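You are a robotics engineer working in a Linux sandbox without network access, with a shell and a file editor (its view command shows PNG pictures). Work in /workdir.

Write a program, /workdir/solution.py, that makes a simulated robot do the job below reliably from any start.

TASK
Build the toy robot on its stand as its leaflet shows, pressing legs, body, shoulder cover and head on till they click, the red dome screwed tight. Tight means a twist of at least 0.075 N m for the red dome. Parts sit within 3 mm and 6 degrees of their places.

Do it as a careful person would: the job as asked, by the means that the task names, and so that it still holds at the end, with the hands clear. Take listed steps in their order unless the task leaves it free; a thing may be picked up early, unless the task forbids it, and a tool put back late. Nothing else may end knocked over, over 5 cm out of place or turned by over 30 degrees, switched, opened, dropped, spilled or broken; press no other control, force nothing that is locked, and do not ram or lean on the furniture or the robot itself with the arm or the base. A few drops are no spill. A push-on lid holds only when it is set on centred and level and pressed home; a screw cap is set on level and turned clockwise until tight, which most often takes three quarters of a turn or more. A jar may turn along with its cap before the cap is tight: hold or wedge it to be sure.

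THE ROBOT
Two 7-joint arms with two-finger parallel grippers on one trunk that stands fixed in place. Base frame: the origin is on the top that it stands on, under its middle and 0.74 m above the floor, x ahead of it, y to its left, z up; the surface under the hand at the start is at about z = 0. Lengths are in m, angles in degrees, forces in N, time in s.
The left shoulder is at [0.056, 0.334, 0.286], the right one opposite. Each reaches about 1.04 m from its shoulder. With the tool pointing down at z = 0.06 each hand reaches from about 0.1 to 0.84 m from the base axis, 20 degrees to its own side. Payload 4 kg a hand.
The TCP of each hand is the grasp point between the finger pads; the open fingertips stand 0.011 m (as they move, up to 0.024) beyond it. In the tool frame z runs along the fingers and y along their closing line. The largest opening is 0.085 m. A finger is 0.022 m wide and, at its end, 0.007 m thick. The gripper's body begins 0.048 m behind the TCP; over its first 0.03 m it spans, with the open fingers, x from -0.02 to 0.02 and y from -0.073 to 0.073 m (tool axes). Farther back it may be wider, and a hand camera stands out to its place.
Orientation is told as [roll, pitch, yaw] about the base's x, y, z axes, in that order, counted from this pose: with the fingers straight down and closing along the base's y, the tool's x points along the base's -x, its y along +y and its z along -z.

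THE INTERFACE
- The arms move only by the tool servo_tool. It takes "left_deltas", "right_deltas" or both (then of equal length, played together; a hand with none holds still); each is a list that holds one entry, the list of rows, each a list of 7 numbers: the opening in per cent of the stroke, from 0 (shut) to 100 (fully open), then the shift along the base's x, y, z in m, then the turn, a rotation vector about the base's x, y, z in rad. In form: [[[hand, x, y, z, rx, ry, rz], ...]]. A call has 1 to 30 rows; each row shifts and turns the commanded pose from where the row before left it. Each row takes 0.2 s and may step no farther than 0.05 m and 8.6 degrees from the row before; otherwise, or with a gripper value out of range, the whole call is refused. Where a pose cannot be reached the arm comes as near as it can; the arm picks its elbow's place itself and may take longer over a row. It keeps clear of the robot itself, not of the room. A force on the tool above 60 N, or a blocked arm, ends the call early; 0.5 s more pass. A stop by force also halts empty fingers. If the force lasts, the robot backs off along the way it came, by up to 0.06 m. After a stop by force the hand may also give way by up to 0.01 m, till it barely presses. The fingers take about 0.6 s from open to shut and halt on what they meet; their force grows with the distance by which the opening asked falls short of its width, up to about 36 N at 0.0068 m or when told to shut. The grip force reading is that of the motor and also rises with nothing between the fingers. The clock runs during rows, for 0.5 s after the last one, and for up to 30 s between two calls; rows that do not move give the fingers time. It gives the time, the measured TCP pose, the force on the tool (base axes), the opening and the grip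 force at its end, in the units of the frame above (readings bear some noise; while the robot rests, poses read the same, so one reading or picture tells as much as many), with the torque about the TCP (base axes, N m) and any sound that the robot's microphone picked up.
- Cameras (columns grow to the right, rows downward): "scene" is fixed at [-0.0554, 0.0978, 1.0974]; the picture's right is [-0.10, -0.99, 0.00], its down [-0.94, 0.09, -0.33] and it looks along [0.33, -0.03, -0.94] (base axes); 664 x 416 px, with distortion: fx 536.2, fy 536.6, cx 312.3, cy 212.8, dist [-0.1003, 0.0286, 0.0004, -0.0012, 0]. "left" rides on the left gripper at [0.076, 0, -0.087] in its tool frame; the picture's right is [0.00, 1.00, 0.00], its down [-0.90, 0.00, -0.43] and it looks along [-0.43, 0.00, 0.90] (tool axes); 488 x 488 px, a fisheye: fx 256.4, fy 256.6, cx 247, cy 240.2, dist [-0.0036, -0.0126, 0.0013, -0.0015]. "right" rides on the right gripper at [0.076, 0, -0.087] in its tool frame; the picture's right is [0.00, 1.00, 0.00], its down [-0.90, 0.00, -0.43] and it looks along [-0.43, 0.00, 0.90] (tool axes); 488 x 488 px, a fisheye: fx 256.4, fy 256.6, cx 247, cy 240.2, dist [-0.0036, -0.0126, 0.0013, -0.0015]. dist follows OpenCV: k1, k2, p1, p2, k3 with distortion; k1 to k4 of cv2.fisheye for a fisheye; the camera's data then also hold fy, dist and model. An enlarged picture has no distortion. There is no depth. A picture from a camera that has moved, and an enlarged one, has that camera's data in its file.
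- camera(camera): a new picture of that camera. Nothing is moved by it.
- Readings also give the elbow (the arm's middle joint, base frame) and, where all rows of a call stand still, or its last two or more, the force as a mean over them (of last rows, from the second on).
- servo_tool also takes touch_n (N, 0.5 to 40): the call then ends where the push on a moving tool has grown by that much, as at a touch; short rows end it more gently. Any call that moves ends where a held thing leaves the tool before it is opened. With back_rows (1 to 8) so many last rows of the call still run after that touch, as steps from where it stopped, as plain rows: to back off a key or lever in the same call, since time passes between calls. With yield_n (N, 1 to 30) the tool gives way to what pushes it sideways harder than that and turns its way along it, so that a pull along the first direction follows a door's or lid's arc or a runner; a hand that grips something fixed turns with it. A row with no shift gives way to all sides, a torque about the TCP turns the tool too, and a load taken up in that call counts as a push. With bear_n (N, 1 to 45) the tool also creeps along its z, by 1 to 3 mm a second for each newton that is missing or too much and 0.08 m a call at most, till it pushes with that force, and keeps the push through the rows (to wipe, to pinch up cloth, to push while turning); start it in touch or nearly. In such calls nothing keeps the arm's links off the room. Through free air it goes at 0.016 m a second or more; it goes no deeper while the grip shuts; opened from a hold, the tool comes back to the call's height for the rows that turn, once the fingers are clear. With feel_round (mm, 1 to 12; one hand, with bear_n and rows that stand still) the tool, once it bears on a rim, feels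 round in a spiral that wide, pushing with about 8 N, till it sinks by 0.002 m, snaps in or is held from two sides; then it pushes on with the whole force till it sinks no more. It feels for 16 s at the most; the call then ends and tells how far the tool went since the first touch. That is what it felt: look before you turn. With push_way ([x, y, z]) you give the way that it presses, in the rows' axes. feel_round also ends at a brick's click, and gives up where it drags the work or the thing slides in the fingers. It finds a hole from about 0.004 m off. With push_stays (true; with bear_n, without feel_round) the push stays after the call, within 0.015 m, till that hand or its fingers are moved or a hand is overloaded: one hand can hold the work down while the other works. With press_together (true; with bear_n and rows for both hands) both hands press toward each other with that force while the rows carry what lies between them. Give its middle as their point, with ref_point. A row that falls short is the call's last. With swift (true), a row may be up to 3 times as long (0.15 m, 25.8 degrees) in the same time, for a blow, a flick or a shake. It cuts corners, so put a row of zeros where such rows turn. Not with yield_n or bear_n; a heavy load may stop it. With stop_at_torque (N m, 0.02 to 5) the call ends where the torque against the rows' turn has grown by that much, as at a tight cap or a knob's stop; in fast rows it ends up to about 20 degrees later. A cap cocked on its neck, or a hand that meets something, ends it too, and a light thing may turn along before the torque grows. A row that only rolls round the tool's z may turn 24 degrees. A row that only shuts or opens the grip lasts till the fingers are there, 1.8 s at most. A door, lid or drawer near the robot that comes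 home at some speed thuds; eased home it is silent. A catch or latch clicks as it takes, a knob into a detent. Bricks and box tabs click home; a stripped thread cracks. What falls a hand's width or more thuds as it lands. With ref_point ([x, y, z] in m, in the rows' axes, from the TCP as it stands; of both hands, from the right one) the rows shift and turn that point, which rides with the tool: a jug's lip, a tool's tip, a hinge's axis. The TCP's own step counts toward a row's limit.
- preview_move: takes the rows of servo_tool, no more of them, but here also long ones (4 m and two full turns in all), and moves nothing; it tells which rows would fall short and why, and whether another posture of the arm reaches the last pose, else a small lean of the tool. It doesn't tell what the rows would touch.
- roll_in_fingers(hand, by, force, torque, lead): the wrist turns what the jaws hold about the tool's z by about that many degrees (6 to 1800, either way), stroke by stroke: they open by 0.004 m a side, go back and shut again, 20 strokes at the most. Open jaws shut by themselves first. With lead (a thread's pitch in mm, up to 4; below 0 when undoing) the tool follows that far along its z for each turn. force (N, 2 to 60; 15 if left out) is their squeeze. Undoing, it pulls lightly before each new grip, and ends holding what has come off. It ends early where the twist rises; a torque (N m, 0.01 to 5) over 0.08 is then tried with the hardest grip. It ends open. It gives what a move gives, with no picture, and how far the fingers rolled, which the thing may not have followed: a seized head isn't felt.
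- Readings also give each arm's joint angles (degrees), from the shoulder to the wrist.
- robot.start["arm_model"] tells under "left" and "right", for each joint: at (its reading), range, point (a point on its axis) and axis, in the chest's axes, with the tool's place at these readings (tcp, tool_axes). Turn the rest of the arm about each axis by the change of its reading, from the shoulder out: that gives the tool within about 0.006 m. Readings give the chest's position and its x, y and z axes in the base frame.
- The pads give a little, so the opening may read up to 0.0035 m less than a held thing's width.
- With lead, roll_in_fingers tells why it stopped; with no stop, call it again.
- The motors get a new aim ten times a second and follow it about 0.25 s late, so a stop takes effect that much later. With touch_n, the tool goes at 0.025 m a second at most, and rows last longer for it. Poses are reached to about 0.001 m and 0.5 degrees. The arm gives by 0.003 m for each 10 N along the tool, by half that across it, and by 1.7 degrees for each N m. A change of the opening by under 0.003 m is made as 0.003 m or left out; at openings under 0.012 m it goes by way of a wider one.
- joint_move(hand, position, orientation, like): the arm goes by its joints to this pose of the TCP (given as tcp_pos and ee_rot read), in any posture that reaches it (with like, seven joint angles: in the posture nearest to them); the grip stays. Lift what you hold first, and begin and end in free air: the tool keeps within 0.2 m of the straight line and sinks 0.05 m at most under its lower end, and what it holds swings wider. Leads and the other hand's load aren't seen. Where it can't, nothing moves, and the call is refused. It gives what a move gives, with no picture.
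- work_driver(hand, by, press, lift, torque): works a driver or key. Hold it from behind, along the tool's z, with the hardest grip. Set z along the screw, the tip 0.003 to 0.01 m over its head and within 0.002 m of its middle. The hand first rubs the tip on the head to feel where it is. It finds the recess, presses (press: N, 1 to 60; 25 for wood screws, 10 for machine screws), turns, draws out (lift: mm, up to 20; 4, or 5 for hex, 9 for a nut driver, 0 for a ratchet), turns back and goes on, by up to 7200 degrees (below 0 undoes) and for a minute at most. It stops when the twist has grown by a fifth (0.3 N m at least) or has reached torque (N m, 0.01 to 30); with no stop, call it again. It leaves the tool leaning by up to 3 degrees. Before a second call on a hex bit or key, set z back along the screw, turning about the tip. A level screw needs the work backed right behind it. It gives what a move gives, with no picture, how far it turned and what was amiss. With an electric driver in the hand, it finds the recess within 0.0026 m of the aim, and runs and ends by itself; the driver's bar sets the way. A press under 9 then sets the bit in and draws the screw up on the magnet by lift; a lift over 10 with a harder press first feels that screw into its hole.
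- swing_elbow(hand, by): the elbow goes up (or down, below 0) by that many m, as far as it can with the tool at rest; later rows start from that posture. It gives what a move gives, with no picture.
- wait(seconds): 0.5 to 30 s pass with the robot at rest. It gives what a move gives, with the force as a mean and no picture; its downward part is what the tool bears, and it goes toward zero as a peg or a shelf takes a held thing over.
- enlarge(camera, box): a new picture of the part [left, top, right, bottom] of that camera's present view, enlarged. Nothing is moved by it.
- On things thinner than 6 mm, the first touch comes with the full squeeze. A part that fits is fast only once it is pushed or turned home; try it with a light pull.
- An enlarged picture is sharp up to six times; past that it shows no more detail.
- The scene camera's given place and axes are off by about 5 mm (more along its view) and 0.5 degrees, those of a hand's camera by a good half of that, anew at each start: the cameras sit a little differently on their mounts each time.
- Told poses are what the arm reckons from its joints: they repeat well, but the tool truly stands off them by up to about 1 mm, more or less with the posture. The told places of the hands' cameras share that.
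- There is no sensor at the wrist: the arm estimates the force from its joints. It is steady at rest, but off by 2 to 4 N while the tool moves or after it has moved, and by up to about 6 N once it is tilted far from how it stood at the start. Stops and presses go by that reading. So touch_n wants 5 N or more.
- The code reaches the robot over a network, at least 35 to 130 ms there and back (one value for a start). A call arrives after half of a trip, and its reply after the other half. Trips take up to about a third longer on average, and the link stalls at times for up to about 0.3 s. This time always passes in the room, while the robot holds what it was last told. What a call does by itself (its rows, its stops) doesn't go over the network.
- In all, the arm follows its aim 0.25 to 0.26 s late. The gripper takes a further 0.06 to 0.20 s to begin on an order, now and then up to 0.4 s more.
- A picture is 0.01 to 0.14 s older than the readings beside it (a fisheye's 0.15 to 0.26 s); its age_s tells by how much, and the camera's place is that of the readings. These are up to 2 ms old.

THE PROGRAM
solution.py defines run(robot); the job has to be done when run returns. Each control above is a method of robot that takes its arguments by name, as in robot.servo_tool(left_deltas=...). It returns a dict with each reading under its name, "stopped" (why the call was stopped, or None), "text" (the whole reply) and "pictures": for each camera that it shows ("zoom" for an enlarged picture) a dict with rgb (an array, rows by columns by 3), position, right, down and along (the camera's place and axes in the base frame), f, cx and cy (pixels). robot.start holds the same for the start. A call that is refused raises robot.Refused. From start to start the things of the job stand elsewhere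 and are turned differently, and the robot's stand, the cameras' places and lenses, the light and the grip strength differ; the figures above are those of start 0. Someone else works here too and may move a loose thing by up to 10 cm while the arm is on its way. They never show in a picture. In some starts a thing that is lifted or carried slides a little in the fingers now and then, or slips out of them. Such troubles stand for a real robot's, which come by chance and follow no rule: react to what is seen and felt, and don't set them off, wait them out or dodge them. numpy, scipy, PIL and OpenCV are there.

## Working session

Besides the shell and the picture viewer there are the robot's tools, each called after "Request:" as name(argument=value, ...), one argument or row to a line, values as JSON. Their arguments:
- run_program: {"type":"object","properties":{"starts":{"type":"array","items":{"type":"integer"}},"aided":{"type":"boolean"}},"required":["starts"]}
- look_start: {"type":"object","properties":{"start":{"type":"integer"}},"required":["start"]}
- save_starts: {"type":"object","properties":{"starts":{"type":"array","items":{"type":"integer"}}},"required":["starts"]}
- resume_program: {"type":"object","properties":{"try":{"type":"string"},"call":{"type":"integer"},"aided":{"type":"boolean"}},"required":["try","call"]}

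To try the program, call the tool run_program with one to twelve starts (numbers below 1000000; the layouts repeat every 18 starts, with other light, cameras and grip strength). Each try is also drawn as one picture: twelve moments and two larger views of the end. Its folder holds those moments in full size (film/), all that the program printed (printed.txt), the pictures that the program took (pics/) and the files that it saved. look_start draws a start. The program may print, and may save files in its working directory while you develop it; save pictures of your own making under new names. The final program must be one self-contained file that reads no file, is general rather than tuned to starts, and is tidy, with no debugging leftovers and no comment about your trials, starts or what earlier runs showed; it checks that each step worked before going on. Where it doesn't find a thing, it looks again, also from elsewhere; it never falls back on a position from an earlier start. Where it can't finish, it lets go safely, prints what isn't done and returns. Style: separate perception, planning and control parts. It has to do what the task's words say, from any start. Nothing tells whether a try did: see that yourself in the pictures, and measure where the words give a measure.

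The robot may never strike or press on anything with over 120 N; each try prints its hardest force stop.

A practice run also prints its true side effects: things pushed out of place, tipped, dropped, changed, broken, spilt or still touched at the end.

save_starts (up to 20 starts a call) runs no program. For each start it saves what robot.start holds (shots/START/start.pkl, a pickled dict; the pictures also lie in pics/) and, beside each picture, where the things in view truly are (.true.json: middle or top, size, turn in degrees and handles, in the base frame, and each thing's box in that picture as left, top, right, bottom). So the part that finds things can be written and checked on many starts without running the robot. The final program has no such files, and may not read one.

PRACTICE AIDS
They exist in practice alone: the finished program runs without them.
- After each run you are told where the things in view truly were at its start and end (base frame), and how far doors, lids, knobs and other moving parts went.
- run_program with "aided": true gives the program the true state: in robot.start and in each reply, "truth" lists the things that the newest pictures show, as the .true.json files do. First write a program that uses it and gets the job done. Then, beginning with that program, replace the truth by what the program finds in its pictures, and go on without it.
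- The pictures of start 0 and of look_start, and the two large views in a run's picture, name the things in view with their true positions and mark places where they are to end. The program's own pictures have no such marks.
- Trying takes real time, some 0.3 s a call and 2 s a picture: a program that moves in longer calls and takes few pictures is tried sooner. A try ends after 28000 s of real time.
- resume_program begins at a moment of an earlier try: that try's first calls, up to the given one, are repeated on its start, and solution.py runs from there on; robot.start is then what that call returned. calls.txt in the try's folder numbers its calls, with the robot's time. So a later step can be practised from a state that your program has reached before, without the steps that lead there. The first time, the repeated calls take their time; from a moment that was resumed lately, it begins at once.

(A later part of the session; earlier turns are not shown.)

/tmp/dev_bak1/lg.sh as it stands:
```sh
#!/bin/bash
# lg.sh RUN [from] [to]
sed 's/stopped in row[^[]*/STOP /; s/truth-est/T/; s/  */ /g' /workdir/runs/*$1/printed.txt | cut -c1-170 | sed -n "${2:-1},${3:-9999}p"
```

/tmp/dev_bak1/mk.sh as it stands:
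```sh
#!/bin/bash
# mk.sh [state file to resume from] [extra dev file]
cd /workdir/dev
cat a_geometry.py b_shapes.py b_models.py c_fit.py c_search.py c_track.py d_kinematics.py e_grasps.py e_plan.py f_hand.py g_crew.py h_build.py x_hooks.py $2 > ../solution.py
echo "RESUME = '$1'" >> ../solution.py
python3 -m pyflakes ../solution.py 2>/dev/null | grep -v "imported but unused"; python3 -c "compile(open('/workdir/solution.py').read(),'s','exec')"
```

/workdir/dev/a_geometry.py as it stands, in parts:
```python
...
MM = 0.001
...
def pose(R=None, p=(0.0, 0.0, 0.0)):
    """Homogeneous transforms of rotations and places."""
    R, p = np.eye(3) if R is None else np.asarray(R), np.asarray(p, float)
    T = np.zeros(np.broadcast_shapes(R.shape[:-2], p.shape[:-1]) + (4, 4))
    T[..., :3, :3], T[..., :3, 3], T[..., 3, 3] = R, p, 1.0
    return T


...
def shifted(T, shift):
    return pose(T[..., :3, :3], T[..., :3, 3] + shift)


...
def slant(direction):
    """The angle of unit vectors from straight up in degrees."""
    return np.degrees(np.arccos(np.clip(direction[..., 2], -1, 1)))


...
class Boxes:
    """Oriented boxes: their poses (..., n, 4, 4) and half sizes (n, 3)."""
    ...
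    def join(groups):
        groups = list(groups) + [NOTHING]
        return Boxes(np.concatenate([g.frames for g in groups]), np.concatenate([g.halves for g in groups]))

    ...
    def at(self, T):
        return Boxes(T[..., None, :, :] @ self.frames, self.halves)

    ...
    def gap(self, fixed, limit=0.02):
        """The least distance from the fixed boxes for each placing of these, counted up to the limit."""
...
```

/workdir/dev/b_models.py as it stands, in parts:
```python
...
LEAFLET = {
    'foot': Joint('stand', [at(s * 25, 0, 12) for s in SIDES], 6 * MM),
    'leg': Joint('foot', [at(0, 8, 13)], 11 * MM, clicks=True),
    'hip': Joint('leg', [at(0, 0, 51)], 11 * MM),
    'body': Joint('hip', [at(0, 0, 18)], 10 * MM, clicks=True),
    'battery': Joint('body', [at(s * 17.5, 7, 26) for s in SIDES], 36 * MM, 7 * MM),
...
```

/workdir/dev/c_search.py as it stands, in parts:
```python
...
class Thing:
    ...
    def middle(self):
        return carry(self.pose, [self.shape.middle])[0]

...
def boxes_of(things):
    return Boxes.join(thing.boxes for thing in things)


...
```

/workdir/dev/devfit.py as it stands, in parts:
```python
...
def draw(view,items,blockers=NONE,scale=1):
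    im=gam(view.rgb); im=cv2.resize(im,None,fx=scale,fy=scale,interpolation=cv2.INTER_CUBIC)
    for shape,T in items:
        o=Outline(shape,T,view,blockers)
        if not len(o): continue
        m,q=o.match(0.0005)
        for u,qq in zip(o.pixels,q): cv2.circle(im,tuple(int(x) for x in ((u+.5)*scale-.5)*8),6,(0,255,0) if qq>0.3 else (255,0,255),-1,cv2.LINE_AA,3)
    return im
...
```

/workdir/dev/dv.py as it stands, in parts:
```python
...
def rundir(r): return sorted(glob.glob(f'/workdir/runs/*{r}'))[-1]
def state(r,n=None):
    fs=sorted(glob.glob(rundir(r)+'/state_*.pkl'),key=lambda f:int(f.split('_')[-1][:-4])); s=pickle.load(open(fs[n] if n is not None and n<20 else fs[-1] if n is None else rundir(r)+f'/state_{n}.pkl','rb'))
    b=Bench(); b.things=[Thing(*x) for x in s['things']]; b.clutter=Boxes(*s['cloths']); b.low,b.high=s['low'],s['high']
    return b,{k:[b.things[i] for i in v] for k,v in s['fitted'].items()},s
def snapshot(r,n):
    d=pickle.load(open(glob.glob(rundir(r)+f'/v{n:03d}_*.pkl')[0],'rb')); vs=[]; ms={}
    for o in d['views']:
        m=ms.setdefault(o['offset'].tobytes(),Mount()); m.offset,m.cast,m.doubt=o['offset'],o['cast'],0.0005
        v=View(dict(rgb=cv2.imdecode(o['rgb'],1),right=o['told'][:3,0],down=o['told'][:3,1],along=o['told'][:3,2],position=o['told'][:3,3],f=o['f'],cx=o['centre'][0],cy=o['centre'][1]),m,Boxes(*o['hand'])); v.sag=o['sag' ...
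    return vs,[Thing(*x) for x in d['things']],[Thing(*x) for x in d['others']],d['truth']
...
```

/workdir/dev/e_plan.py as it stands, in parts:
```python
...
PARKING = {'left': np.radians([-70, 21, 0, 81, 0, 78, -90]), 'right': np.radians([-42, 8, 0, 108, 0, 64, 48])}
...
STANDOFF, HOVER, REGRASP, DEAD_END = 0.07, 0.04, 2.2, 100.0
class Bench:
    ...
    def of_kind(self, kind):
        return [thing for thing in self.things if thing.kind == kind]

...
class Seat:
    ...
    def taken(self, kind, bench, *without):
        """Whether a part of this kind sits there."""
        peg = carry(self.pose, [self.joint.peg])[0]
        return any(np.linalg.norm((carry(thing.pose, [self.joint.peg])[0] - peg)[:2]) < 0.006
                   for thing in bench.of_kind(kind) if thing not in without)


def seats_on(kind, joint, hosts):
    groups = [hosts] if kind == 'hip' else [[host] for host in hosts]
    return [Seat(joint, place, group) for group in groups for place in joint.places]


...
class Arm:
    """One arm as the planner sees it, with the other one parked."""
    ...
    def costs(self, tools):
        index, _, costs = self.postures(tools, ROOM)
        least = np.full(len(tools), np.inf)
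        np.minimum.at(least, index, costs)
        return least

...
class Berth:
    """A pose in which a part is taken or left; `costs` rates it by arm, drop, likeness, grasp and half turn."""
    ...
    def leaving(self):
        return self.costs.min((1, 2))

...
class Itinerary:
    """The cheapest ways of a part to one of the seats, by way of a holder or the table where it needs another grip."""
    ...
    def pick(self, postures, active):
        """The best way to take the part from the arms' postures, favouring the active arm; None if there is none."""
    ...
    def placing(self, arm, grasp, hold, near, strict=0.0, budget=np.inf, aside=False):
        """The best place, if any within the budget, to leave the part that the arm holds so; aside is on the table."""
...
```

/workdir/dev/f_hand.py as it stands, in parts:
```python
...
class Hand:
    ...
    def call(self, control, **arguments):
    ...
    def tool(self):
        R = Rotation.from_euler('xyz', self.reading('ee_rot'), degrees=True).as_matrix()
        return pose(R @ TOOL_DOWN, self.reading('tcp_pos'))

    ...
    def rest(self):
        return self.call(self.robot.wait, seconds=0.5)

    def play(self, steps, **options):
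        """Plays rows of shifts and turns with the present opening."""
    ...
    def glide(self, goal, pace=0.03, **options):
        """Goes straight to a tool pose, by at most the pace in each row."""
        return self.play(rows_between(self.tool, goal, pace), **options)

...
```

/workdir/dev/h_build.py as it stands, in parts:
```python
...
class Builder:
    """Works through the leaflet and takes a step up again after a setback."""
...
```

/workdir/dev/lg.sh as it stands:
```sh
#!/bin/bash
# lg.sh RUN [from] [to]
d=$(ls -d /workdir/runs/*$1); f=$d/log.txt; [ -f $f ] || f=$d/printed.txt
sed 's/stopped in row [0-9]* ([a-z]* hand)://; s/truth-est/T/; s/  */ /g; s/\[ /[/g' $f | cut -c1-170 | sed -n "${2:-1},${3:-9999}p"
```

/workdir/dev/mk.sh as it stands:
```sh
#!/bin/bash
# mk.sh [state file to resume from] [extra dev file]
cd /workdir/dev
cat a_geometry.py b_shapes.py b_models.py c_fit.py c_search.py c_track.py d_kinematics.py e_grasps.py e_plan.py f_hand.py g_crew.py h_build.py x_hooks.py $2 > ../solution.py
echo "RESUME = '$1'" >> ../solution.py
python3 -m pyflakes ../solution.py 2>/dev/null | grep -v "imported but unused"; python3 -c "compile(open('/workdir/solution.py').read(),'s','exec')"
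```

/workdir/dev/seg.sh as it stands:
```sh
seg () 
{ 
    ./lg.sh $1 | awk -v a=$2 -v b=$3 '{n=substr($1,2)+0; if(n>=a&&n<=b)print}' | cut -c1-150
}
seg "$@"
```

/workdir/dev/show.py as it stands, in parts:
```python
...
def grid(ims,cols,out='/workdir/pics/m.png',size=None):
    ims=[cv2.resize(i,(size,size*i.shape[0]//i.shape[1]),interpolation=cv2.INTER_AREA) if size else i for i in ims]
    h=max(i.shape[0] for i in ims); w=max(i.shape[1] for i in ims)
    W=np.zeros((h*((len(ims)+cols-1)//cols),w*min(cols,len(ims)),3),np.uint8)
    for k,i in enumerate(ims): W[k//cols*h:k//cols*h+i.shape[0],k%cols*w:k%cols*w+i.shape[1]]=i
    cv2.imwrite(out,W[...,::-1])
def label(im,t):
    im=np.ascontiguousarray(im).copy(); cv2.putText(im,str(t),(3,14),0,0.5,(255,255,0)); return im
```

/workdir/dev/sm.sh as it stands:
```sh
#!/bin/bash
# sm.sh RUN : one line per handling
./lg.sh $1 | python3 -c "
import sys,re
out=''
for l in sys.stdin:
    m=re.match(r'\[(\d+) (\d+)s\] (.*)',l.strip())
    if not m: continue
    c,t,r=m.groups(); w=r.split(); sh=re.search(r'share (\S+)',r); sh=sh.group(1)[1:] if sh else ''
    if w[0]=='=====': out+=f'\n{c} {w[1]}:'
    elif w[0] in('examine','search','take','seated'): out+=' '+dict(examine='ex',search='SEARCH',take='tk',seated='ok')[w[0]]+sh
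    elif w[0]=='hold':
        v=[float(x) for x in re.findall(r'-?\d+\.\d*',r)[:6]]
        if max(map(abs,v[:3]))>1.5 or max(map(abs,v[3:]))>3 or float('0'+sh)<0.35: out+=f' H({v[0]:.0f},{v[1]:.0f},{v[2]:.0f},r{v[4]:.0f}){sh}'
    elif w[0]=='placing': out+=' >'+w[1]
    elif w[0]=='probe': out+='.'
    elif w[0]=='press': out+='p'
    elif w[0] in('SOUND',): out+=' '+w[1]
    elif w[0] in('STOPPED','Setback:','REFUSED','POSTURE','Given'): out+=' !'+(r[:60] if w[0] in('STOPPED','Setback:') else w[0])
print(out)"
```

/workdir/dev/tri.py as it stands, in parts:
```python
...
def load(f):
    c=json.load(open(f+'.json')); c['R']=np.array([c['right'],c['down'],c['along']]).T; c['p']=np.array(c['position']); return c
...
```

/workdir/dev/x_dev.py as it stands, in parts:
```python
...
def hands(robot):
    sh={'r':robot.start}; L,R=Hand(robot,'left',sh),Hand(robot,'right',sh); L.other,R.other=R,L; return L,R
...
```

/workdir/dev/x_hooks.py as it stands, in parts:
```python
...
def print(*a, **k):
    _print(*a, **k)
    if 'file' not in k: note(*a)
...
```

```bash
cd /workdir/dev; ./seg.sh 026_start2 2297 2440 | grep -E "hold|take|grip" ; ./seg.sh 026_start1 1363 1400 | grep -E "hold|take|grip"; cat dv.py | tail -14
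```

```text
[2320 3215s] take dome 376 3 [-1.93 0.92 0.38] [0.21 1.72 -0.08] share 0.61 right tilt 9 w 22
[2325 3222s] gripped 0.0224 0.022 36.4
[2328 3225s] hold dome 377 [2.7 0.63 -3.69] [0.01 -33.48 0. ] share 0.68
[2357 3278s] take dome 379 3 [1.55 -1.36 -0.94] [-0.4 0.1 0.19] share 0.36 left tilt 29 w 22
[2369 3312s] Setback: no dome was found that can be gripped
[2378 3336s] Setback: no dome was found that can be gripped
[2387 3359s] Setback: no dome was found that can be gripped
[2407 3395s] take dome 384 3 [0.37 -0.31 -0.2 ] [0.6 -0.72 -0.11] share 0.64 right tilt 6 w 22
[2412 3402s] gripped 0.0228 0.022 36.9
[2415 3405s] hold dome 385 [0.44 -0.23 0.34] [0.11 0.02 0. ] share 0.66
[2419 3419s] hold dome 386 [-0.52 0.86 -0.4 ] [-0.21 -0.81 0.02] share 0.69
[2424 3424s] hold dome 387 [0.04 -0.04 0.03] [-0.21 0.67 0. ] share 0.66
[1382 2073s] take dome 168 3 [0.37 -0.27 1.2 ] [-0.51 -2.1 -0.09] share 0.57 left tilt 1 w 22
[1387 2079s] gripped 0.0219 0.022 31.1
[1390 2082s] hold dome 169 [0.25 0.29 0.2 ] [-0.23 2.72 0.01] share 0.66
[1394 2094s] hold dome 170 [-4.56 0.25 5.02] [0.05 -28.11 0.01] share 0.60
[1399 2101s] hold dome 171 [-0.73 -0.45 -0.58] [0.16 -0.3 0.08] share 0.62
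def snapshot(r,n):
    d=pickle.load(open(glob.glob(rundir(r)+f'/v{n:03d}_*.pkl')[0],'rb')); vs=[]; ms={}
    for o in d['views']:
        m=ms.setdefault(o['offset'].tobytes(),Mount()); m.offset,m.cast,m.doubt=o['offset'],o['cast'],0.0005
        v=View(dict(rgb=cv2.imdecode(o['rgb'],1),right=o['told'][:3,0],down=o['told'][:3,1],along=o['told'][:3,2],position=o['told'][:3,3],f=o['f'],cx=o['centre'][0],cy=o['centre'][1]),m,Boxes(*o['hand'])); v.sag=o['sag']; vs.append(v)
    return vs,[Thing(*x) for x in d['things']],[Thing(*x) for x in d['others']],d['truth']
def showsnaps(r,ns,cols=4,size=400,overlay=True):
    ims=[]
    for n in ns:
        vs,ts,os_,_=snapshot(r,n)
        for v in vs: ims.append(label(cv2.resize(draw(v,[(t.shape,t.pose) for t in ts]*overlay,boxes_of(os_)),(size,size),interpolation=cv2.INTER_AREA),f'{n} {ts[0].kind if ts else ""}'))
    grid(ims,cols)
if __name__=='__main__' and len(sys.argv)>2 and sys.argv[0].endswith('dv.py'):
    showsnaps(sys.argv[1],[int(x) for x in sys.argv[2].split(',')],*[int(x) for x in sys.argv[3:]])
```

```bash
cd /workdir/dev; python3 - <<'E'
import sys; sys.argv=['x']
from dv import *
ims=[]
for r,n in [('026_start2',47),('026_start2',49),('026_start2',50),('026_start2',377),('026_start2',385),('026_start1',169),('026_start1',170),('026_start1',171)]:
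    vs,ts,os_,_=snapshot(r,n)
    ims.append(label(cv2.resize(draw(vs[0],[(t.shape,t.pose) for t in ts],boxes_of(os_)),(380,380),interpolation=cv2.INTER_AREA),f'{r[-1]} {n}'))
grid(ims,4)
E
```

```text
(no output)
```

View /workdir/pics/m.png

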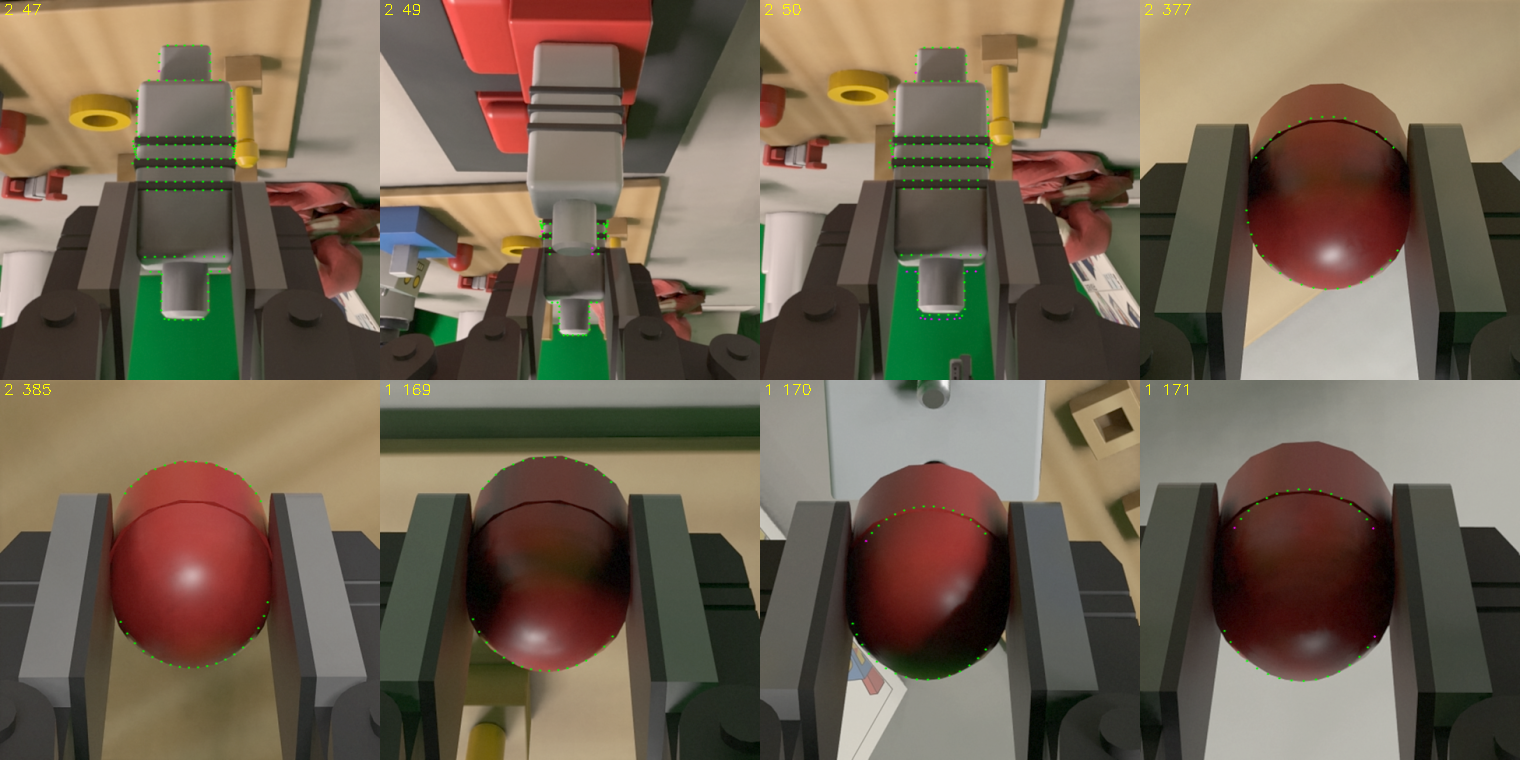

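```bash
cd /workdir/dev; ./seg.sh 026_start2 1690 1990 | grep -E "probe|host body [0-9]+ [23]|take|placing|seated" | cut -c1-130 | awk 'NR<16||NR>33'; python3 dv.py 026_start2 201,209 4 380
```

```text
[1693 2367s] probe [-0. -0.] [0.24 0.6 ] True [0.44 0.1 13.83] entry 14.0
[1700 2374s] probe [-0.2 -0.4] [-0.02 -0.23] True [-0.42 -0.33 13.63] entry 14.0
[1707 2381s] probe [-0. 0.8] [-0.52 0.71] True [-0.42 0.71 13.85] entry 14.0
[1714 2388s] probe [-0. -1.] [0.31 -0.83] True [0.01 -0.23 13.62] entry 14.0
[1721 2395s] probe [-0. -1.2] [-0.77 -1.3 ] True [-0.27 -1.4 13.61] entry 14.0
[1728 2402s] probe [0.4 1. ] [0.2 0.51] True [0.2 0.51 13.6 ] entry 14.0
[1735 2409s] probe [0.2 1.4] [0.67 1.65] True [0.97 1.35 13.68] entry 14.0
[1742 2416s] probe [0.4 -1. ] [0.36 -1.02] True [0.56 -0.92 13.4 ] entry 14.0
[1749 2423s] probe [-0. 1.4] [-0.17 1.64] True [0.03 1.74 13.85] entry 14.0
[1759 2433s] host body 283 2 [0.16 -0.15 -0.11] [0.07 0.01 -0.12] share 0.63 T [0.64 2.18 0.55] tilt 0 yaw -95.0
[1764 2438s] host body 285 3 [-0.03 -0.01 0.03] [-0.01 0.02 0.04] share 0.53 T [0.67 2.18 0.51] tilt 0 yaw -95.0
[1768 2443s] probe [-0. -0.] [-0.08 1.02] True [0.82 0.32 13.99] entry 14.0
[1775 2450s] probe [-0. -0.2] [0.21 0.4 ] True [0.11 0.7 13.56] entry 14.0
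[1782 2457s] probe [-0. -0.4] [0.04 -0.41] True [-0.16 -1.11 13.59] entry 14.0
[1789 2464s] probe [-0. -0.2] [-0.09 -0.51] True [0.01 -0.41 13.73] entry 14.0
[1945 2655s] placing body [393.42 488.36 71.74] drop 0 tilt 29
[1955 2665s] host body 327 2 [0.49 1.27 0.8 ] [-0.42 -0.55 0.03] share 0.54 T [0.24 1.12 -0.64] tilt 0 yaw -96.0
[1960 2670s] host body 329 3 [0.1 -0.02 0.13] [0.09 0.18 -0.13] share 0.48 T [0.13 1.14 -0.77] tilt 0 yaw -96.0
[1964 2678s] probe [-0. -0.] [-0.72 -0.08] True [-0.22 0.02 0.7 ] entry 14.0
[1976 2690s] seated arm 330 3 [-0.5 0.41 -0.1 ] [2.8 -0.13 -0.55] share 0.61 T [0.02 0.92 -0.82] tilt 3 yaw -96.0
```

View /workdir/pics/m.png

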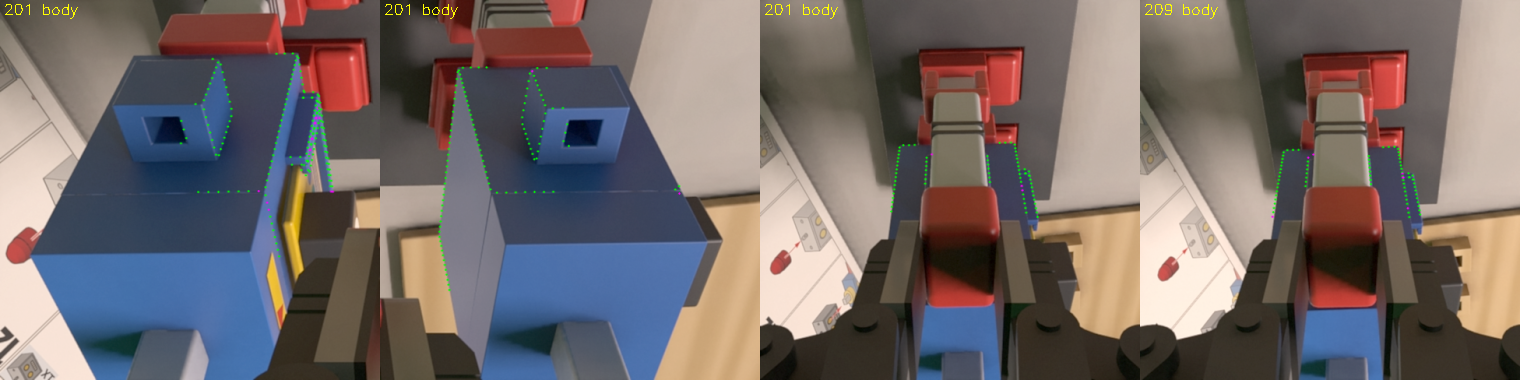

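```bash
cd /workdir/dev; cat > /tmp/e4.py <<'E'
def run(robot):
    B=Builder(robot); h=B.crew.hands['left']; rng=np.random.default_rng(0)
    h.rest(); base=h.tool
    def err(g): return ((h.tool-g)[:3,3]/MM).round(1)
    for k in range(4):
        g=shifted(base,rng.normal(size=3)*(0.001,0.001,0.005)); out=[]
        for i in range(6):
            h.glide(g); out.append(err(g))
        print('settle',*out)
        h.rest(); a=err(g); h.call(robot.wait,seconds=2); b=err(g); h.play([np.zeros(6)]); c=err(g); h.play([np.zeros(6)]); print('  rest',a,b,c,err(g))
    g=h.tool; out=[]
    for i in range(10):
        h.play([np.r_[0.0002,0,0,0,0,0]]); out.append(err(g))
    print('x+0.2',*out); g=h.tool; out=[]
    for i in range(10):
        h.play([np.r_[-0.0002,0,0,0,0,0]]); out.append(err(g))
    print('x-0.2',*out); g=h.tool; out=[]
    for i in range(8):
        h.play([np.r_[0,0,-0.001,0,0,0]]*2); out.append(err(g))
    print('z-2',*out); g=h.tool; out=[]
    for i in range(8):
        h.play([np.r_[0,0,-0.001,0,0,0]]*2,touch_n=6); out.append(err(g))
    print('z-2 touch',*out); g=h.tool; out=[]
    for i in range(4):
        h.play([np.r_[0,0,0.001,0,0,0]]*4);h.play([np.r_[0,0,-0.001,0,0,0]]*4,touch_n=6); out.append(err(g))
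    print('up down',*out)
E
./mk.sh "" /tmp/e4.py
```

```text
(no output)
```

Request:
run_program(
  starts=[2],
  aided=true,
)

```text
start 2: the program ran to its end; ended at 88 s after 85 calls; force stops 0; side effects: none; picture: runs/027_start2/film.png
truly, at the start (base frame, m): robot stand middle [0.325, 0.54, 0.009], turned -99.0 degrees; robot foot middle [0.096, 0.675, 0.012], turned 174.0 degrees; robot foot middle [0.189, 0.734, 0.017], turned -60.0 degrees; robot hip block middle [0.445, 0.732, 0.022], turned -115.0 degrees; green battery middle [0.457, 0.915, 0.025], turned 13.0 degrees; green battery middle [0.263, 0.765, 0.034], turned -32.0 degrees; robot chest panel middle [0.223, 0.966, 0.009], turned 12.0 degrees; robot arm middle [0.233, 0.175, 0.017], turned -37.0 degrees; robot arm middle [0.391, 0.166, 0.016], turned -146.0 degrees; robot collar middle [0.325, 0.327, 0.014], turned 172.0 degrees; robot antenna middle [0.41, 0.375, 0.037], turned -90.0 degrees; robot antenna middle [0.375, 0.305, 0.037], turned -90.0 degrees; robot leg middle [0.306, 0.734, 0.02], turned 125.0 degrees; robot leg middle [0.461, 0.857, 0.011], turned -78.0 degrees; robot body middle [0.392, 0.86, 0.044], turned -90.0 degrees; robot shoulder cover middle [0.25, 0.385, 0.03], turned -90.0 degrees
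truly, at the end (base frame, m): robot stand middle [0.325, 0.54, 0.009], turned -99.0 degrees; robot foot middle [0.096, 0.675, 0.012], turned 174.0 degrees; robot foot middle [0.189, 0.734, 0.017], turned -60.0 degrees; robot hip block middle [0.445, 0.732, 0.022], turned -115.0 degrees; green battery middle [0.457, 0.915, 0.025], turned 13.0 degrees; green battery middle [0.263, 0.765, 0.034], turned -32.0 degrees; robot chest panel middle [0.223, 0.966, 0.009], turned 12.0 degrees; robot arm middle [0.233, 0.175, 0.017], turned -37.0 degrees; robot arm middle [0.391, 0.166, 0.016], turned -146.0 degrees; robot collar middle [0.325, 0.327, 0.014], turned 172.0 degrees; robot antenna middle [0.41, 0.375, 0.037], turned -90.0 degrees; robot antenna middle [0.375, 0.305, 0.037], turned -90.0 degrees; robot leg middle [0.306, 0.734, 0.02], turned 125.0 degrees; robot leg middle [0.461, 0.857, 0.011], turned -78.0 degrees; robot body middle [0.392, 0.86, 0.044], turned -90.0 degrees; robot shoulder cover middle [0.25, 0.385, 0.03], turned -90.0 degrees
settle [-0.3  0.2 -0. ] [-0.2  0.2 -0.4] [ 0.5 -0.5  0.7] [-0.4  0.1 -0.5] [-0.3  0.1 -0.3] [ 0.5 -0.4  0.7]
  rest [ 0.4 -0.3  0.6] [ 0.4 -0.4  0.6] [ 0.4 -0.4  0.6] [ 0.4 -0.4  0.6]
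settle [-0.   0.1 -0.4] [0.2 0.2 0.6] [ 0.4  0.3 -0.5] [-0.3 -0.7  0.4] [ 0.2  0.3 -0.5] [0.4 0.2 0.4]
  rest [0.4 0.2 0.5] [0.4 0.2 0.5] [0.4 0.2 0.5] [0.4 0.2 0.5]
settle [-0.4 -0.6 -0.3] [0.2 0.3 0. ] [0.1 0.4 0.1] [-0.7 -0.6 -0.1] [-0.   0.6  0.2] [-0.1  0.5  0.1]
  rest [-0.1  0.5  0.1] [-0.1  0.5  0.1] [-0.1  0.5  0.1] [-0.1  0.5  0.1]
settle [-0.5 -0.8 -0.1] [ 0.7  0.3 -0. ] [-0.1 -0.6 -0.5] [ 0.2 -0.2 -0.1] [-0.  -0.2  0.1] [-0.1  1.2  0.1]
  rest [0.1 0.8 0.3] [0.1 0.8 0.2] [0.1 0.7 0.2] [0.1 0.7 0.2]
x+0.2 [0. 0. 0.] [0. 0. 0.] [0.  0.1 0. ] [0. 0. 0.] [ 0.6 -0.6 -0.2] [ 0.7 -0.6  0. ] [ 1.  -0.1 -0.1] [ 0.9 -0.1  0.2] [ 0.9 -0.1  0.1] [ 0.9 -0.1  0.1]
x-0.2 [0.  0.  0.1] [0. 0. 0.] [0. 0. 0.] [0. 0. 0.] [0. 0. 0.] [0. 0. 0.] [0. 0. 0.] [-0.8  1.   0. ] [-0.7  0.9  0. ] [-1.5 -0.2  0. ]
z-2 [ 0.   0.3 -2.3] [ 0.   0.6 -3.8] [ 0.2  0.3 -5.9] [ 0.1  0.4 -8.5] [  0.2   0.6 -10.2] [  0.2   0.7 -12.4] [  0.    0.7 -13.2] [  0.2   0.8 -15.5]
z-2 touch [ 0.  -0.3 -2.4] [ 0.2 -0.4 -4.6] [-0.1 -0.2 -6. ] [ 0.1 -0.4 -8.2] [ -0.2  -0.2 -10.6] [  0.   -0.1 -12.7] [ -0.2  -0.3 -14.5] [  0.   -0.2 -16.7]
up down [-0.1  0.1  0.3] [ 0.2 -0.1  0.6] [ 0.2 -0.2  0.4] [0.4 0.1 0.7]
```

```bash
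cd /workdir/dev; ./sm.sh 026_start6 | tail -15; ./seg.sh 026_start6 900 1200 | grep -E "examine|take|placing|put down" | cut -c1-140 | sed -E 's/\[[^]]*\] \[[^]]*\] share/sh/; s/the force on.*//' | head -24; ./seg.sh 026_start3 190 300 | head -20; cat t_plan.py
```

```text
779 panel: ex.25 SEARCH.48 ex.53 tk.46 >body. ok.60
862 cover: ex.74 tk.73 >body H(-2,-0,1,r-0).74. snapp ok.64
926 arm: ex.65 tk.65 >table
967 arm: ex.61 tk.66 !Setback: the fingers did not get a proper hold of the arm
995 arm: ex.00 SEARCH.71 ex.62 tk.65 >table
1059 arm: ex.69 tk.67 >table
1098 arm: ex.65 tk.68 >table
1137 arm: ex.68 tk.69 >table
1176 arm: ex.67 tk.69 >table
1215 arm: ex.68 tk.69 >table
1253 arm: ex.69 tk.66 >table
1291 arm: ex.68 tk.68 >table
1329 arm: ex.67 tk.67 >table
1367 arm: ex.68 tk.68 >table
1405 arm: ex.68 tk.66 >table !Given
[935 1446s] examine arm 106 2 sh 0.65 T [-0.54 -0.09 -0.1 ] tilt 88 yaw -48.0
[947 1467s] take arm 107 3 sh 0.65 T [-0.16 -0.1 -0.54] tilt 88 yaw -48.0 left tilt 2 w 17
[957 1484s] placing table [424.25 -119.48 12.37] drop 0 tilt 2
[965 1493s] put down 
[976 1513s] examine arm 111 2 sh 0.61 T [-1.2 -0.29 0.19] tilt 92 yaw 30.0
[988 1535s] take arm 112 3 sh 0.66 T [-0.87 0.33 -0.59] tilt 92 yaw 30.0 left tilt 3 w 17
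[1004 1562s] examine arm 113 2 sh 0.00 T [-16.5 -93.63 6.08] tilt 92 yaw 30.0
[1028 1613s] examine arm 115 2 sh 0.62 T [-0.83 1.07 -0.45] tilt 92 yaw 30.0
[1040 1638s] take arm 116 3 sh 0.65 T [-1.26 1.62 -1.68] tilt 92 yaw 30.0 right tilt 2 w 17
[1049 1650s] placing table [424.25 -194.48 12.37] drop 0 tilt 1
[1057 1659s] put down 
[1067 1678s] examine arm 120 2 sh 0.69 T [-0.9 0.68 -0.04] tilt 92 yaw 30.0
[1079 1700s] take arm 121 3 sh 0.67 T [-1.29 1.47 -1.37] tilt 92 yaw 30.0 right tilt 3 w 17
[1088 1712s] placing table [424.25 -179.48 12.37] drop 0 tilt 1
[1096 1721s] put down 
[1106 1740s] examine arm 125 2 sh 0.65 T [-0.16 0.65 0.06] tilt 92 yaw 30.0
[1118 1761s] take arm 126 3 sh 0.68 T [-0.4 1.87 -0.97] tilt 92 yaw 30.0 right tilt 3 w 17
[1127 1774s] placing table [424.25 -164.48 12.37] drop 0 tilt 1
[1135 1782s] put down 
[1145 1803s] examine arm 130 2 sh 0.68 T [-0.3 0.24 -0.35] tilt 92 yaw 30.0
[1157 1826s] take arm 131 3 sh 0.69 T [-0.55 0.88 -0.93] tilt 92 yaw 30.0 right tilt 2 w 17
[1166 1839s] placing table [424.25 -149.48 12.37] drop 0 tilt 1
[1174 1848s] put down 
[1184 1868s] examine arm 135 2 sh 0.67 T [-0.88 0.44 0.42] tilt 92 yaw 30.0
[193 295s] seated foot 10 3 [0.37 0.71 0.24] [0.53 0.17 -0.55] share 0.69 T [-1.25 -1.15 -1.03] tilt 0 yaw -19.0
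[193 295s] ===== foot cpu 42
[202 310s] examine foot 11 2 [-0.73 -0.39 0.1 ] [-0.37 -0.05 -0.38] share 0.78 T [-0.15 -0.74 -0.2 ] tilt 12 yaw -66.0
[213 322s] take foot 12 3 [0.49 0.05 0.4 ] [-0.21 -0.13 0.51] share 0.71 T [-0.65 -0.79 -0.6 ] tilt 12 yaw -66.0 left tilt 13 w 34
[218 328s] gripped 0.034 0.034 43.8
[221 332s] hold foot 13 [0.32 0.63 0.27] [0.39 -0.42 -0.33] share 0.72 T [-0.45 -0.76 -0.59] tilt 12 yaw -66.0
[223 338s] placing stand [255.27 539.5 12.8 ] drop 0 tilt 1
[225 340s] hold foot 14 [-0.45 0. -0.3 ] [0.26 0.47 0.24] share 0.78 T [-0.88 -0.18 -0.69] tilt 0 yaw -19.0
[233 347s] host stand 15 2 [-0.52 -0.37 0.16] [0.36 0.34 0.04] share 0.72 T [-0.06 -0.09 -0.96] tilt 0 yaw -19.0
[238 352s] hold foot 16 [1.33 0.1 0.91] [-0.56 2.13 0.27] share 0.70 T [0.08 -1.38 -1.93] tilt 3 yaw -19.0
[238 352s] host stand 17 3 [0.01 0.04 -0.26] [-0.05 -0.24 -0.04] share 0.68 T [-0.07 -0.13 -0.7 ] tilt 0 yaw -19.0
[242 356s] probe [-0. -0.] [-0.3 -0.22] True [-0.2 -0.42 6.39] entry 6.0
[245 358s] hold foot 18 [0.07 -0.23 0.04] [-0.06 0.13 0.1 ] share 0.70 T [0.32 -0.76 -1.84] tilt 1 yaw -18.0
[245 358s] host stand 19 1 [0.54 -0.1 -0.05] [-0.61 0.49 -0.2 ] share 0.60 T [-0.61 -0.03 -0.65] tilt 0 yaw -19.0
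[249 362s] probe [0.2 0.2] [0.53 0.32] True [-0.27 0.72 6.92] entry 6.0
[252 364s] hold foot 20 [-0.05 0.15 -0. ] [0. -1.23 -0.12] share 0.70 T [0.47 -0.48 -1.47] tilt 0 yaw -18.0
[252 364s] host stand 21 1 [0.04 0.12 -0.05] [-0.03 0.02 0.01] share 0.58 T [-0.65 -0.15 -0.6 ] tilt 0 yaw -19.0
[256 368s] setback the foot slipped out of the fingers
[257 369s] STOPPED the held thing left the tool; the commanded pose is now the measured one 0.0
[257 369s] Setback: the foot slipped out of the fingers
exec(open('/workdir/dev/t_detect.py').read().split("if __na"+"me__")[0])
S0=pickle.load(open('/workdir/shots/0/start.pkl','rb'))
def bench_of(st):
    b=Bench(); b.things=[Thing(*x) for x in pickle.load(open(f'/tmp/det{st}.pkl','rb')) if x[2]>.4 or x[0] not in COUNTS]
    y=[x.middle[1] for x in b.things[:3]]; b.low,b.high=np.array((0.02,min(y)-.24)),np.array((0.53,max(y)+.24))
    if not os.path.exists(f'/tmp/cloth{st}.pkl'):
        vs=calibrated(st)[0]; c=find_cloths(vs,b.low,b.high,b.things); pickle.dump((c.frames,c.halves),open(f'/tmp/cloth{st}.pkl','wb'))
    b.clutter=Boxes(*pickle.load(open(f'/tmp/cloth{st}.pkl','rb')))
    ant=max(b.of_kind('antenna'),key=lambda t:t.middle[0]).middle
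    b.things.append(Thing('leaflet',pose(turn(EZ,-90.),(ant[0]+0.1,ant[1]+0.3,0))@FURNISHINGS['leaflet'][0]))
    return b
if __name__=='__main__':
  chains={s:Chain(S0['arm_model'][s],S0['chest position']) for s in ('left','right')}; arms=[Arm(s,chains) for s in chains]
  for k in COUNTS: grasps_of(SHAPES[k])
  for st in map(int,sys.argv[1:]):
    b=bench_of(st); t0=time.time(); fitted={'stand':b.of_kind('stand')}; msg=[]; active='left'
    post={s:np.radians(S0[s+'_joint angles']) for s in chains}
    for kind,joint in LEAFLET.items():
        fitted[kind]=[]; seats=seats_on(kind,joint,fitted[joint.host])
        while seats:
            loose=[t for t in b.of_kind(kind) if t not in fitted[kind]]; m=kind[:3]+':'
            if not loose: part=Thing(kind,np.eye(4)); b.things.append(part); m+='missing'; pick=None
            for n in range(5):
                for part in loose:
                    it=Itinerary(b,arms,part,seats,REGRASP+n); pick=it.pick(post,active)
                    if pick: break
                if not pick: m+='FAIL!!'; break
                loose=[part]; active=pick.arm.side; pl=it.placing(pick.arm,pick.grasp,pick.hold,pick.posture); post[active]=pl.posture
                m+=f"{active[0]}{slant(-(pick.pose@pick.hold)[:3,2]):.0f}>{slant(-(pl.pose@pick.hold)[:3,2]):.0f}w{it.grasps.widths[pick.grasp]*1000:.0f}"+(f'd{pl.drop*1000:.0f}' if pl.drop else '')
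                part.pose=pl.pose
                if pl.seat in seats: break
                m+='[H]' if pl.seat else '[T]'
            seat=pl.seat if pick and pl.seat in seats else seats[0]
            part.pose=seat.pose; seats.remove(seat); fitted[kind].append(part); msg.append(m)
    print(st,f'{time.time()-t0:.0f}s',' '.join(msg),flush=True)
```

```bash
cd /workdir/dev; head -12 dv.py; cat > t_pick.py <<'E'
import sys; A=sys.argv[1:]; sys.argv=['x']
from dv import *
r,n,kind=A[0],int(A[1]),A[2]
s=pickle.load(open(rundir(r)+f'/state_{n}.pkl','rb')); b,fitted=state(r,n)[:2]
joint=LEAFLET[kind]
for part in [t for t in b.of_kind(kind) if t not in fitted[kind]]:
    seats=[x for x in seats_on(kind,joint,fitted[joint.host]) if not x.taken(kind,b,part)]
    t0=time.time(); it=Itinerary(b,arms,part,seats,REGRASP+int(A[3]) if len(A)>3 else REGRASP)
    print(kind,part.middle.round(3),'share',part.share,'seats',len(seats),'goals',[round(g.leaving.min(),1) for g in it.goals],'stops',[(('H' if x.seat else 'T'),round(x.leaving.min(),1),round(x.onward,1)) for x in it.stops])
    start=Berth(part.shape,part.pose,it.obstacles,arms); tot=start.costs[:,0]+(it.grasps.flaws[:,None]+it.remaining)[:,None]
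    print(' start options',np.isfinite(start.costs[:,0]).sum((1,2,3)),'best total',tot.min((1,2,3)))
    e0=Arm.entrance; log=[]
    def ent(self,tool,shifts,hand,obstacles,near):
        q=e0(self,tool,shifts,hand,obstacles,near)
        ways=np.concatenate([shifted(tool,np.linspace(0,1,8)[1:,None]*sh) for sh in shifts])
        log.append(f"{self.side[0]}{tool[:3,3].round(2)}t{slant(-tool[:3,2]):.0f}{'ok' if q is not None else 'gap%.0f'%(1000*hand.at(ways).gap(Boxes.join([obstacles,self.partner,self.chain.column]),0.002).min())}"); return q
    Arm.entrance=ent; p=it.pick({k:PARKING[k] for k in PARKING},'left'); Arm.entrance=e0
    print(' ',len(log),*log[:10],'...',*log[-3:]); 
    if p: pl=it.placing(p.arm,p.grasp,p.hold,p.posture); print('  pick',p.arm.side,'->',pl.seat.joint.host if pl.seat else 'table',pl.pose[:3,3].round(3))
    print('  ',f'{time.time()-t0:.1f}s')
E
python3 t_pick.py 026_start6 1098 arm; ls /workdir/runs/026_start3/state*; ./sm.sh 026_start3 | head -6;  ./sm.sh 026_start5 | head -8
```

```text
import os; os.environ['OMP_NUM_THREADS']=os.environ['OPENBLAS_NUM_THREADS']='1'
exec(open('/workdir/dev/devfit.py').read()); cv2.setNumThreads(1)
import glob
S0=pickle.load(open('/workdir/shots/0/start.pkl','rb'))
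chains={s:Chain(S0['arm_model'][s],S0['chest position']) for s in ('left','right')}; arms=[Arm(s,chains) for s in chains]
def rundir(r): return sorted(glob.glob(f'/workdir/runs/*{r}'))[-1]
def state(r,n=None):
    fs=sorted(glob.glob(rundir(r)+'/state_*.pkl'),key=lambda f:int(f.split('_')[-1][:-4])); s=pickle.load(open(fs[n] if n is not None and n<20 else fs[-1] if n is None else rundir(r)+f'/state_{n}.pkl','rb'))
    b=Bench(); b.things=[Thing(*x) for x in s['things']]; b.clutter=Boxes(*s['cloths']); b.low,b.high=s['low'],s['high']
    return b,{k:[b.things[i] for i in v] for k,v in s['fitted'].items()},s
def snapshot(r,n):
    d=pickle.load(open(glob.glob(rundir(r)+f'/v{n:03d}_*.pkl')[0],'rb')); vs=[]; ms={}
arm [ 0.44 -0.22  0.01] share 0.5952396281388184 seats 2 goals [np.float64(0.5), np.float64(0.5)] stops [('H', np.float64(0.0), np.float64(5.3)), ('H', np.float64(0.0), np.float64(5.3)), ('H', np.float64(0.0), np.float64(5.3)), ('H', np.float64(0.0), np.float64(5.4)), ('T', np.float64(0.3), np.float64(12.3)), ('T', np.float64(0.3), np.float64(13.6)), ('T', np.float64(0.3), np.float64(13.6)), ('T', np.float64(0.3), 200.0)]
 start options [199 347] best total [15.71 11.19]
  11 r[ 0.47 -0.26  0.03]t16ok r[ 0.3  -0.24  0.11]t75gap2 r[ 0.47 -0.26  0.03]t16ok r[ 0.3  -0.24  0.11]t75gap2 r[ 0.47 -0.27  0.03]t31gap-8 r[ 0.47 -0.27  0.03]t16ok r[ 0.3  -0.24  0.11]t75gap2 r[ 0.47 -0.27  0.03]t31gap-15 r[ 0.47 -0.27  0.03]t16ok r[ 0.3  -0.24  0.11]t75gap2 ... r[ 0.47 -0.27  0.03]t16ok r[ 0.3  -0.24  0.11]t75gap2 r[ 0.47 -0.25  0.03]t16ok
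  pick right -> table [ 0.42 -0.16  0.01]
   6.1s
arm [ 0.26 -0.26  0.02] share 0.6184731430162145 seats 2 goals [np.float64(0.5), np.float64(0.5)] stops [('H', np.float64(0.0), np.float64(5.3)), ('H', np.float64(0.0), np.float64(5.3)), ('H', np.float64(0.0), np.float64(5.3)), ('H', np.float64(0.0), np.float64(5.4)), ('T', np.float64(0.3), np.float64(12.3)), ('T', np.float64(0.3), np.float64(13.6)), ('T', np.float64(0.3), np.float64(13.6)), ('T', np.float64(0.3), 200.0)]
 start options [52 16] best total [16.75 17.55]
  2 l[ 0.23 -0.24  0.04]t28ok l[0.39 0.1  0.03]t31ok ... l[ 0.23 -0.24  0.04]t28ok l[0.39 0.1  0.03]t31ok
  pick left -> table [0.39 0.19 0.01]
   3.9s
/workdir/runs/026_start3/state_1041.pkl
/workdir/runs/026_start3/state_1239.pkl
/workdir/runs/026_start3/state_130.pkl
/workdir/runs/026_start3/state_1441.pkl
/workdir/runs/026_start3/state_1636.pkl
/workdir/runs/026_start3/state_1835.pkl
/workdir/runs/026_start3/state_193.pkl
/workdir/runs/026_start3/state_2034.pkl
/workdir/runs/026_start3/state_2232.pkl
/workdir/runs/026_start3/state_2430.pkl
/workdir/runs/026_start3/state_257.pkl
/workdir/runs/026_start3/state_447.pkl
/workdir/runs/026_start3/state_643.pkl
/workdir/runs/026_start3/state_840.pkl

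130 foot: ex.70 tk.64 >stand. ok.69
193 foot: ex.78 tk.71 >stand.. !STOPPED the held thing left the tool; the commanded pose is  !Setback: the foot slipped out of the fingers
257 foot: ex.33 SEARCH.41 ex.25 !POSTURE !POSTURE SEARCH.36 ex.19 !Setback: no foot was found that can be gripped
447 foot: ex.19 SEARCH.34 ex.16 SEARCH.37 ex.22 SEARCH.35 ex.19 !Setback: no foot was found that can be gripped
643 foot: ex.20 SEARCH.27 ex.07 SEARCH.42 ex.16 SEARCH.33 ex.15 !Setback: no foot was found that can be gripped

131 foot: ex.73 tk.71 H(-2,1,-1,r2).61 >stand.. ok.61
201 foot: ex.72 tk.69 >stand. ok.72
261 leg: ex.59 tk.64 >foot. snapp ok.75
323 leg: ex.70 !Setback: no leg was found that can be gripped
333 leg: ex.68 !Setback: no leg was found that can be gripped
341 leg: ex.68 !Setback: no leg was found that can be gripped
349 leg: ex.70 !Setback: no leg was found that can be gripped
```

```bash
cd /workdir/dev; sed -i 's/round(g.leaving.min(),1)/round(float(g.leaving.min()),1)/; s/round(x.leaving.min(),1),round(x.onward,1)/round(float(x.leaving.min()),1),round(float(x.onward),1)/' t_pick.py; python3 t_pick.py 026_start5 333 leg; ./seg.sh 026_start5 323 333; n=$(./seg.sh 026_start5 323 333 | grep examine | awk '{print $5}'); python3 dv.py 026_start5 $n 2 450
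```

```text
leg [0.41 0.95 0.01] share 0.7028337359937065 seats 1 goals [0.1] stops [('T', 0.3, 5.7), ('T', 0.5, 200.0)]
 start options [0 0] best total [inf inf]
  0 ...
   1.2s
[323 476s] seated leg 28 3 [-0.02 0. 0.41] [-0.09 -0.1 0.17] share 0.75 T [0.8 -0.15 -0.91] tilt 0 yaw 140.0
[323 476s] ===== leg cpu 51
[333 493s] examine leg 29 2 [-0.49 -0.93 -1.07] [-133.12 118.76 0.92] share 0.70 T [0.25 0.62 0.56] tilt 90 yaw 48.0
[333 493s] Setback: no leg was found that can be gripped
[333 493s] ===== leg cpu 53
```

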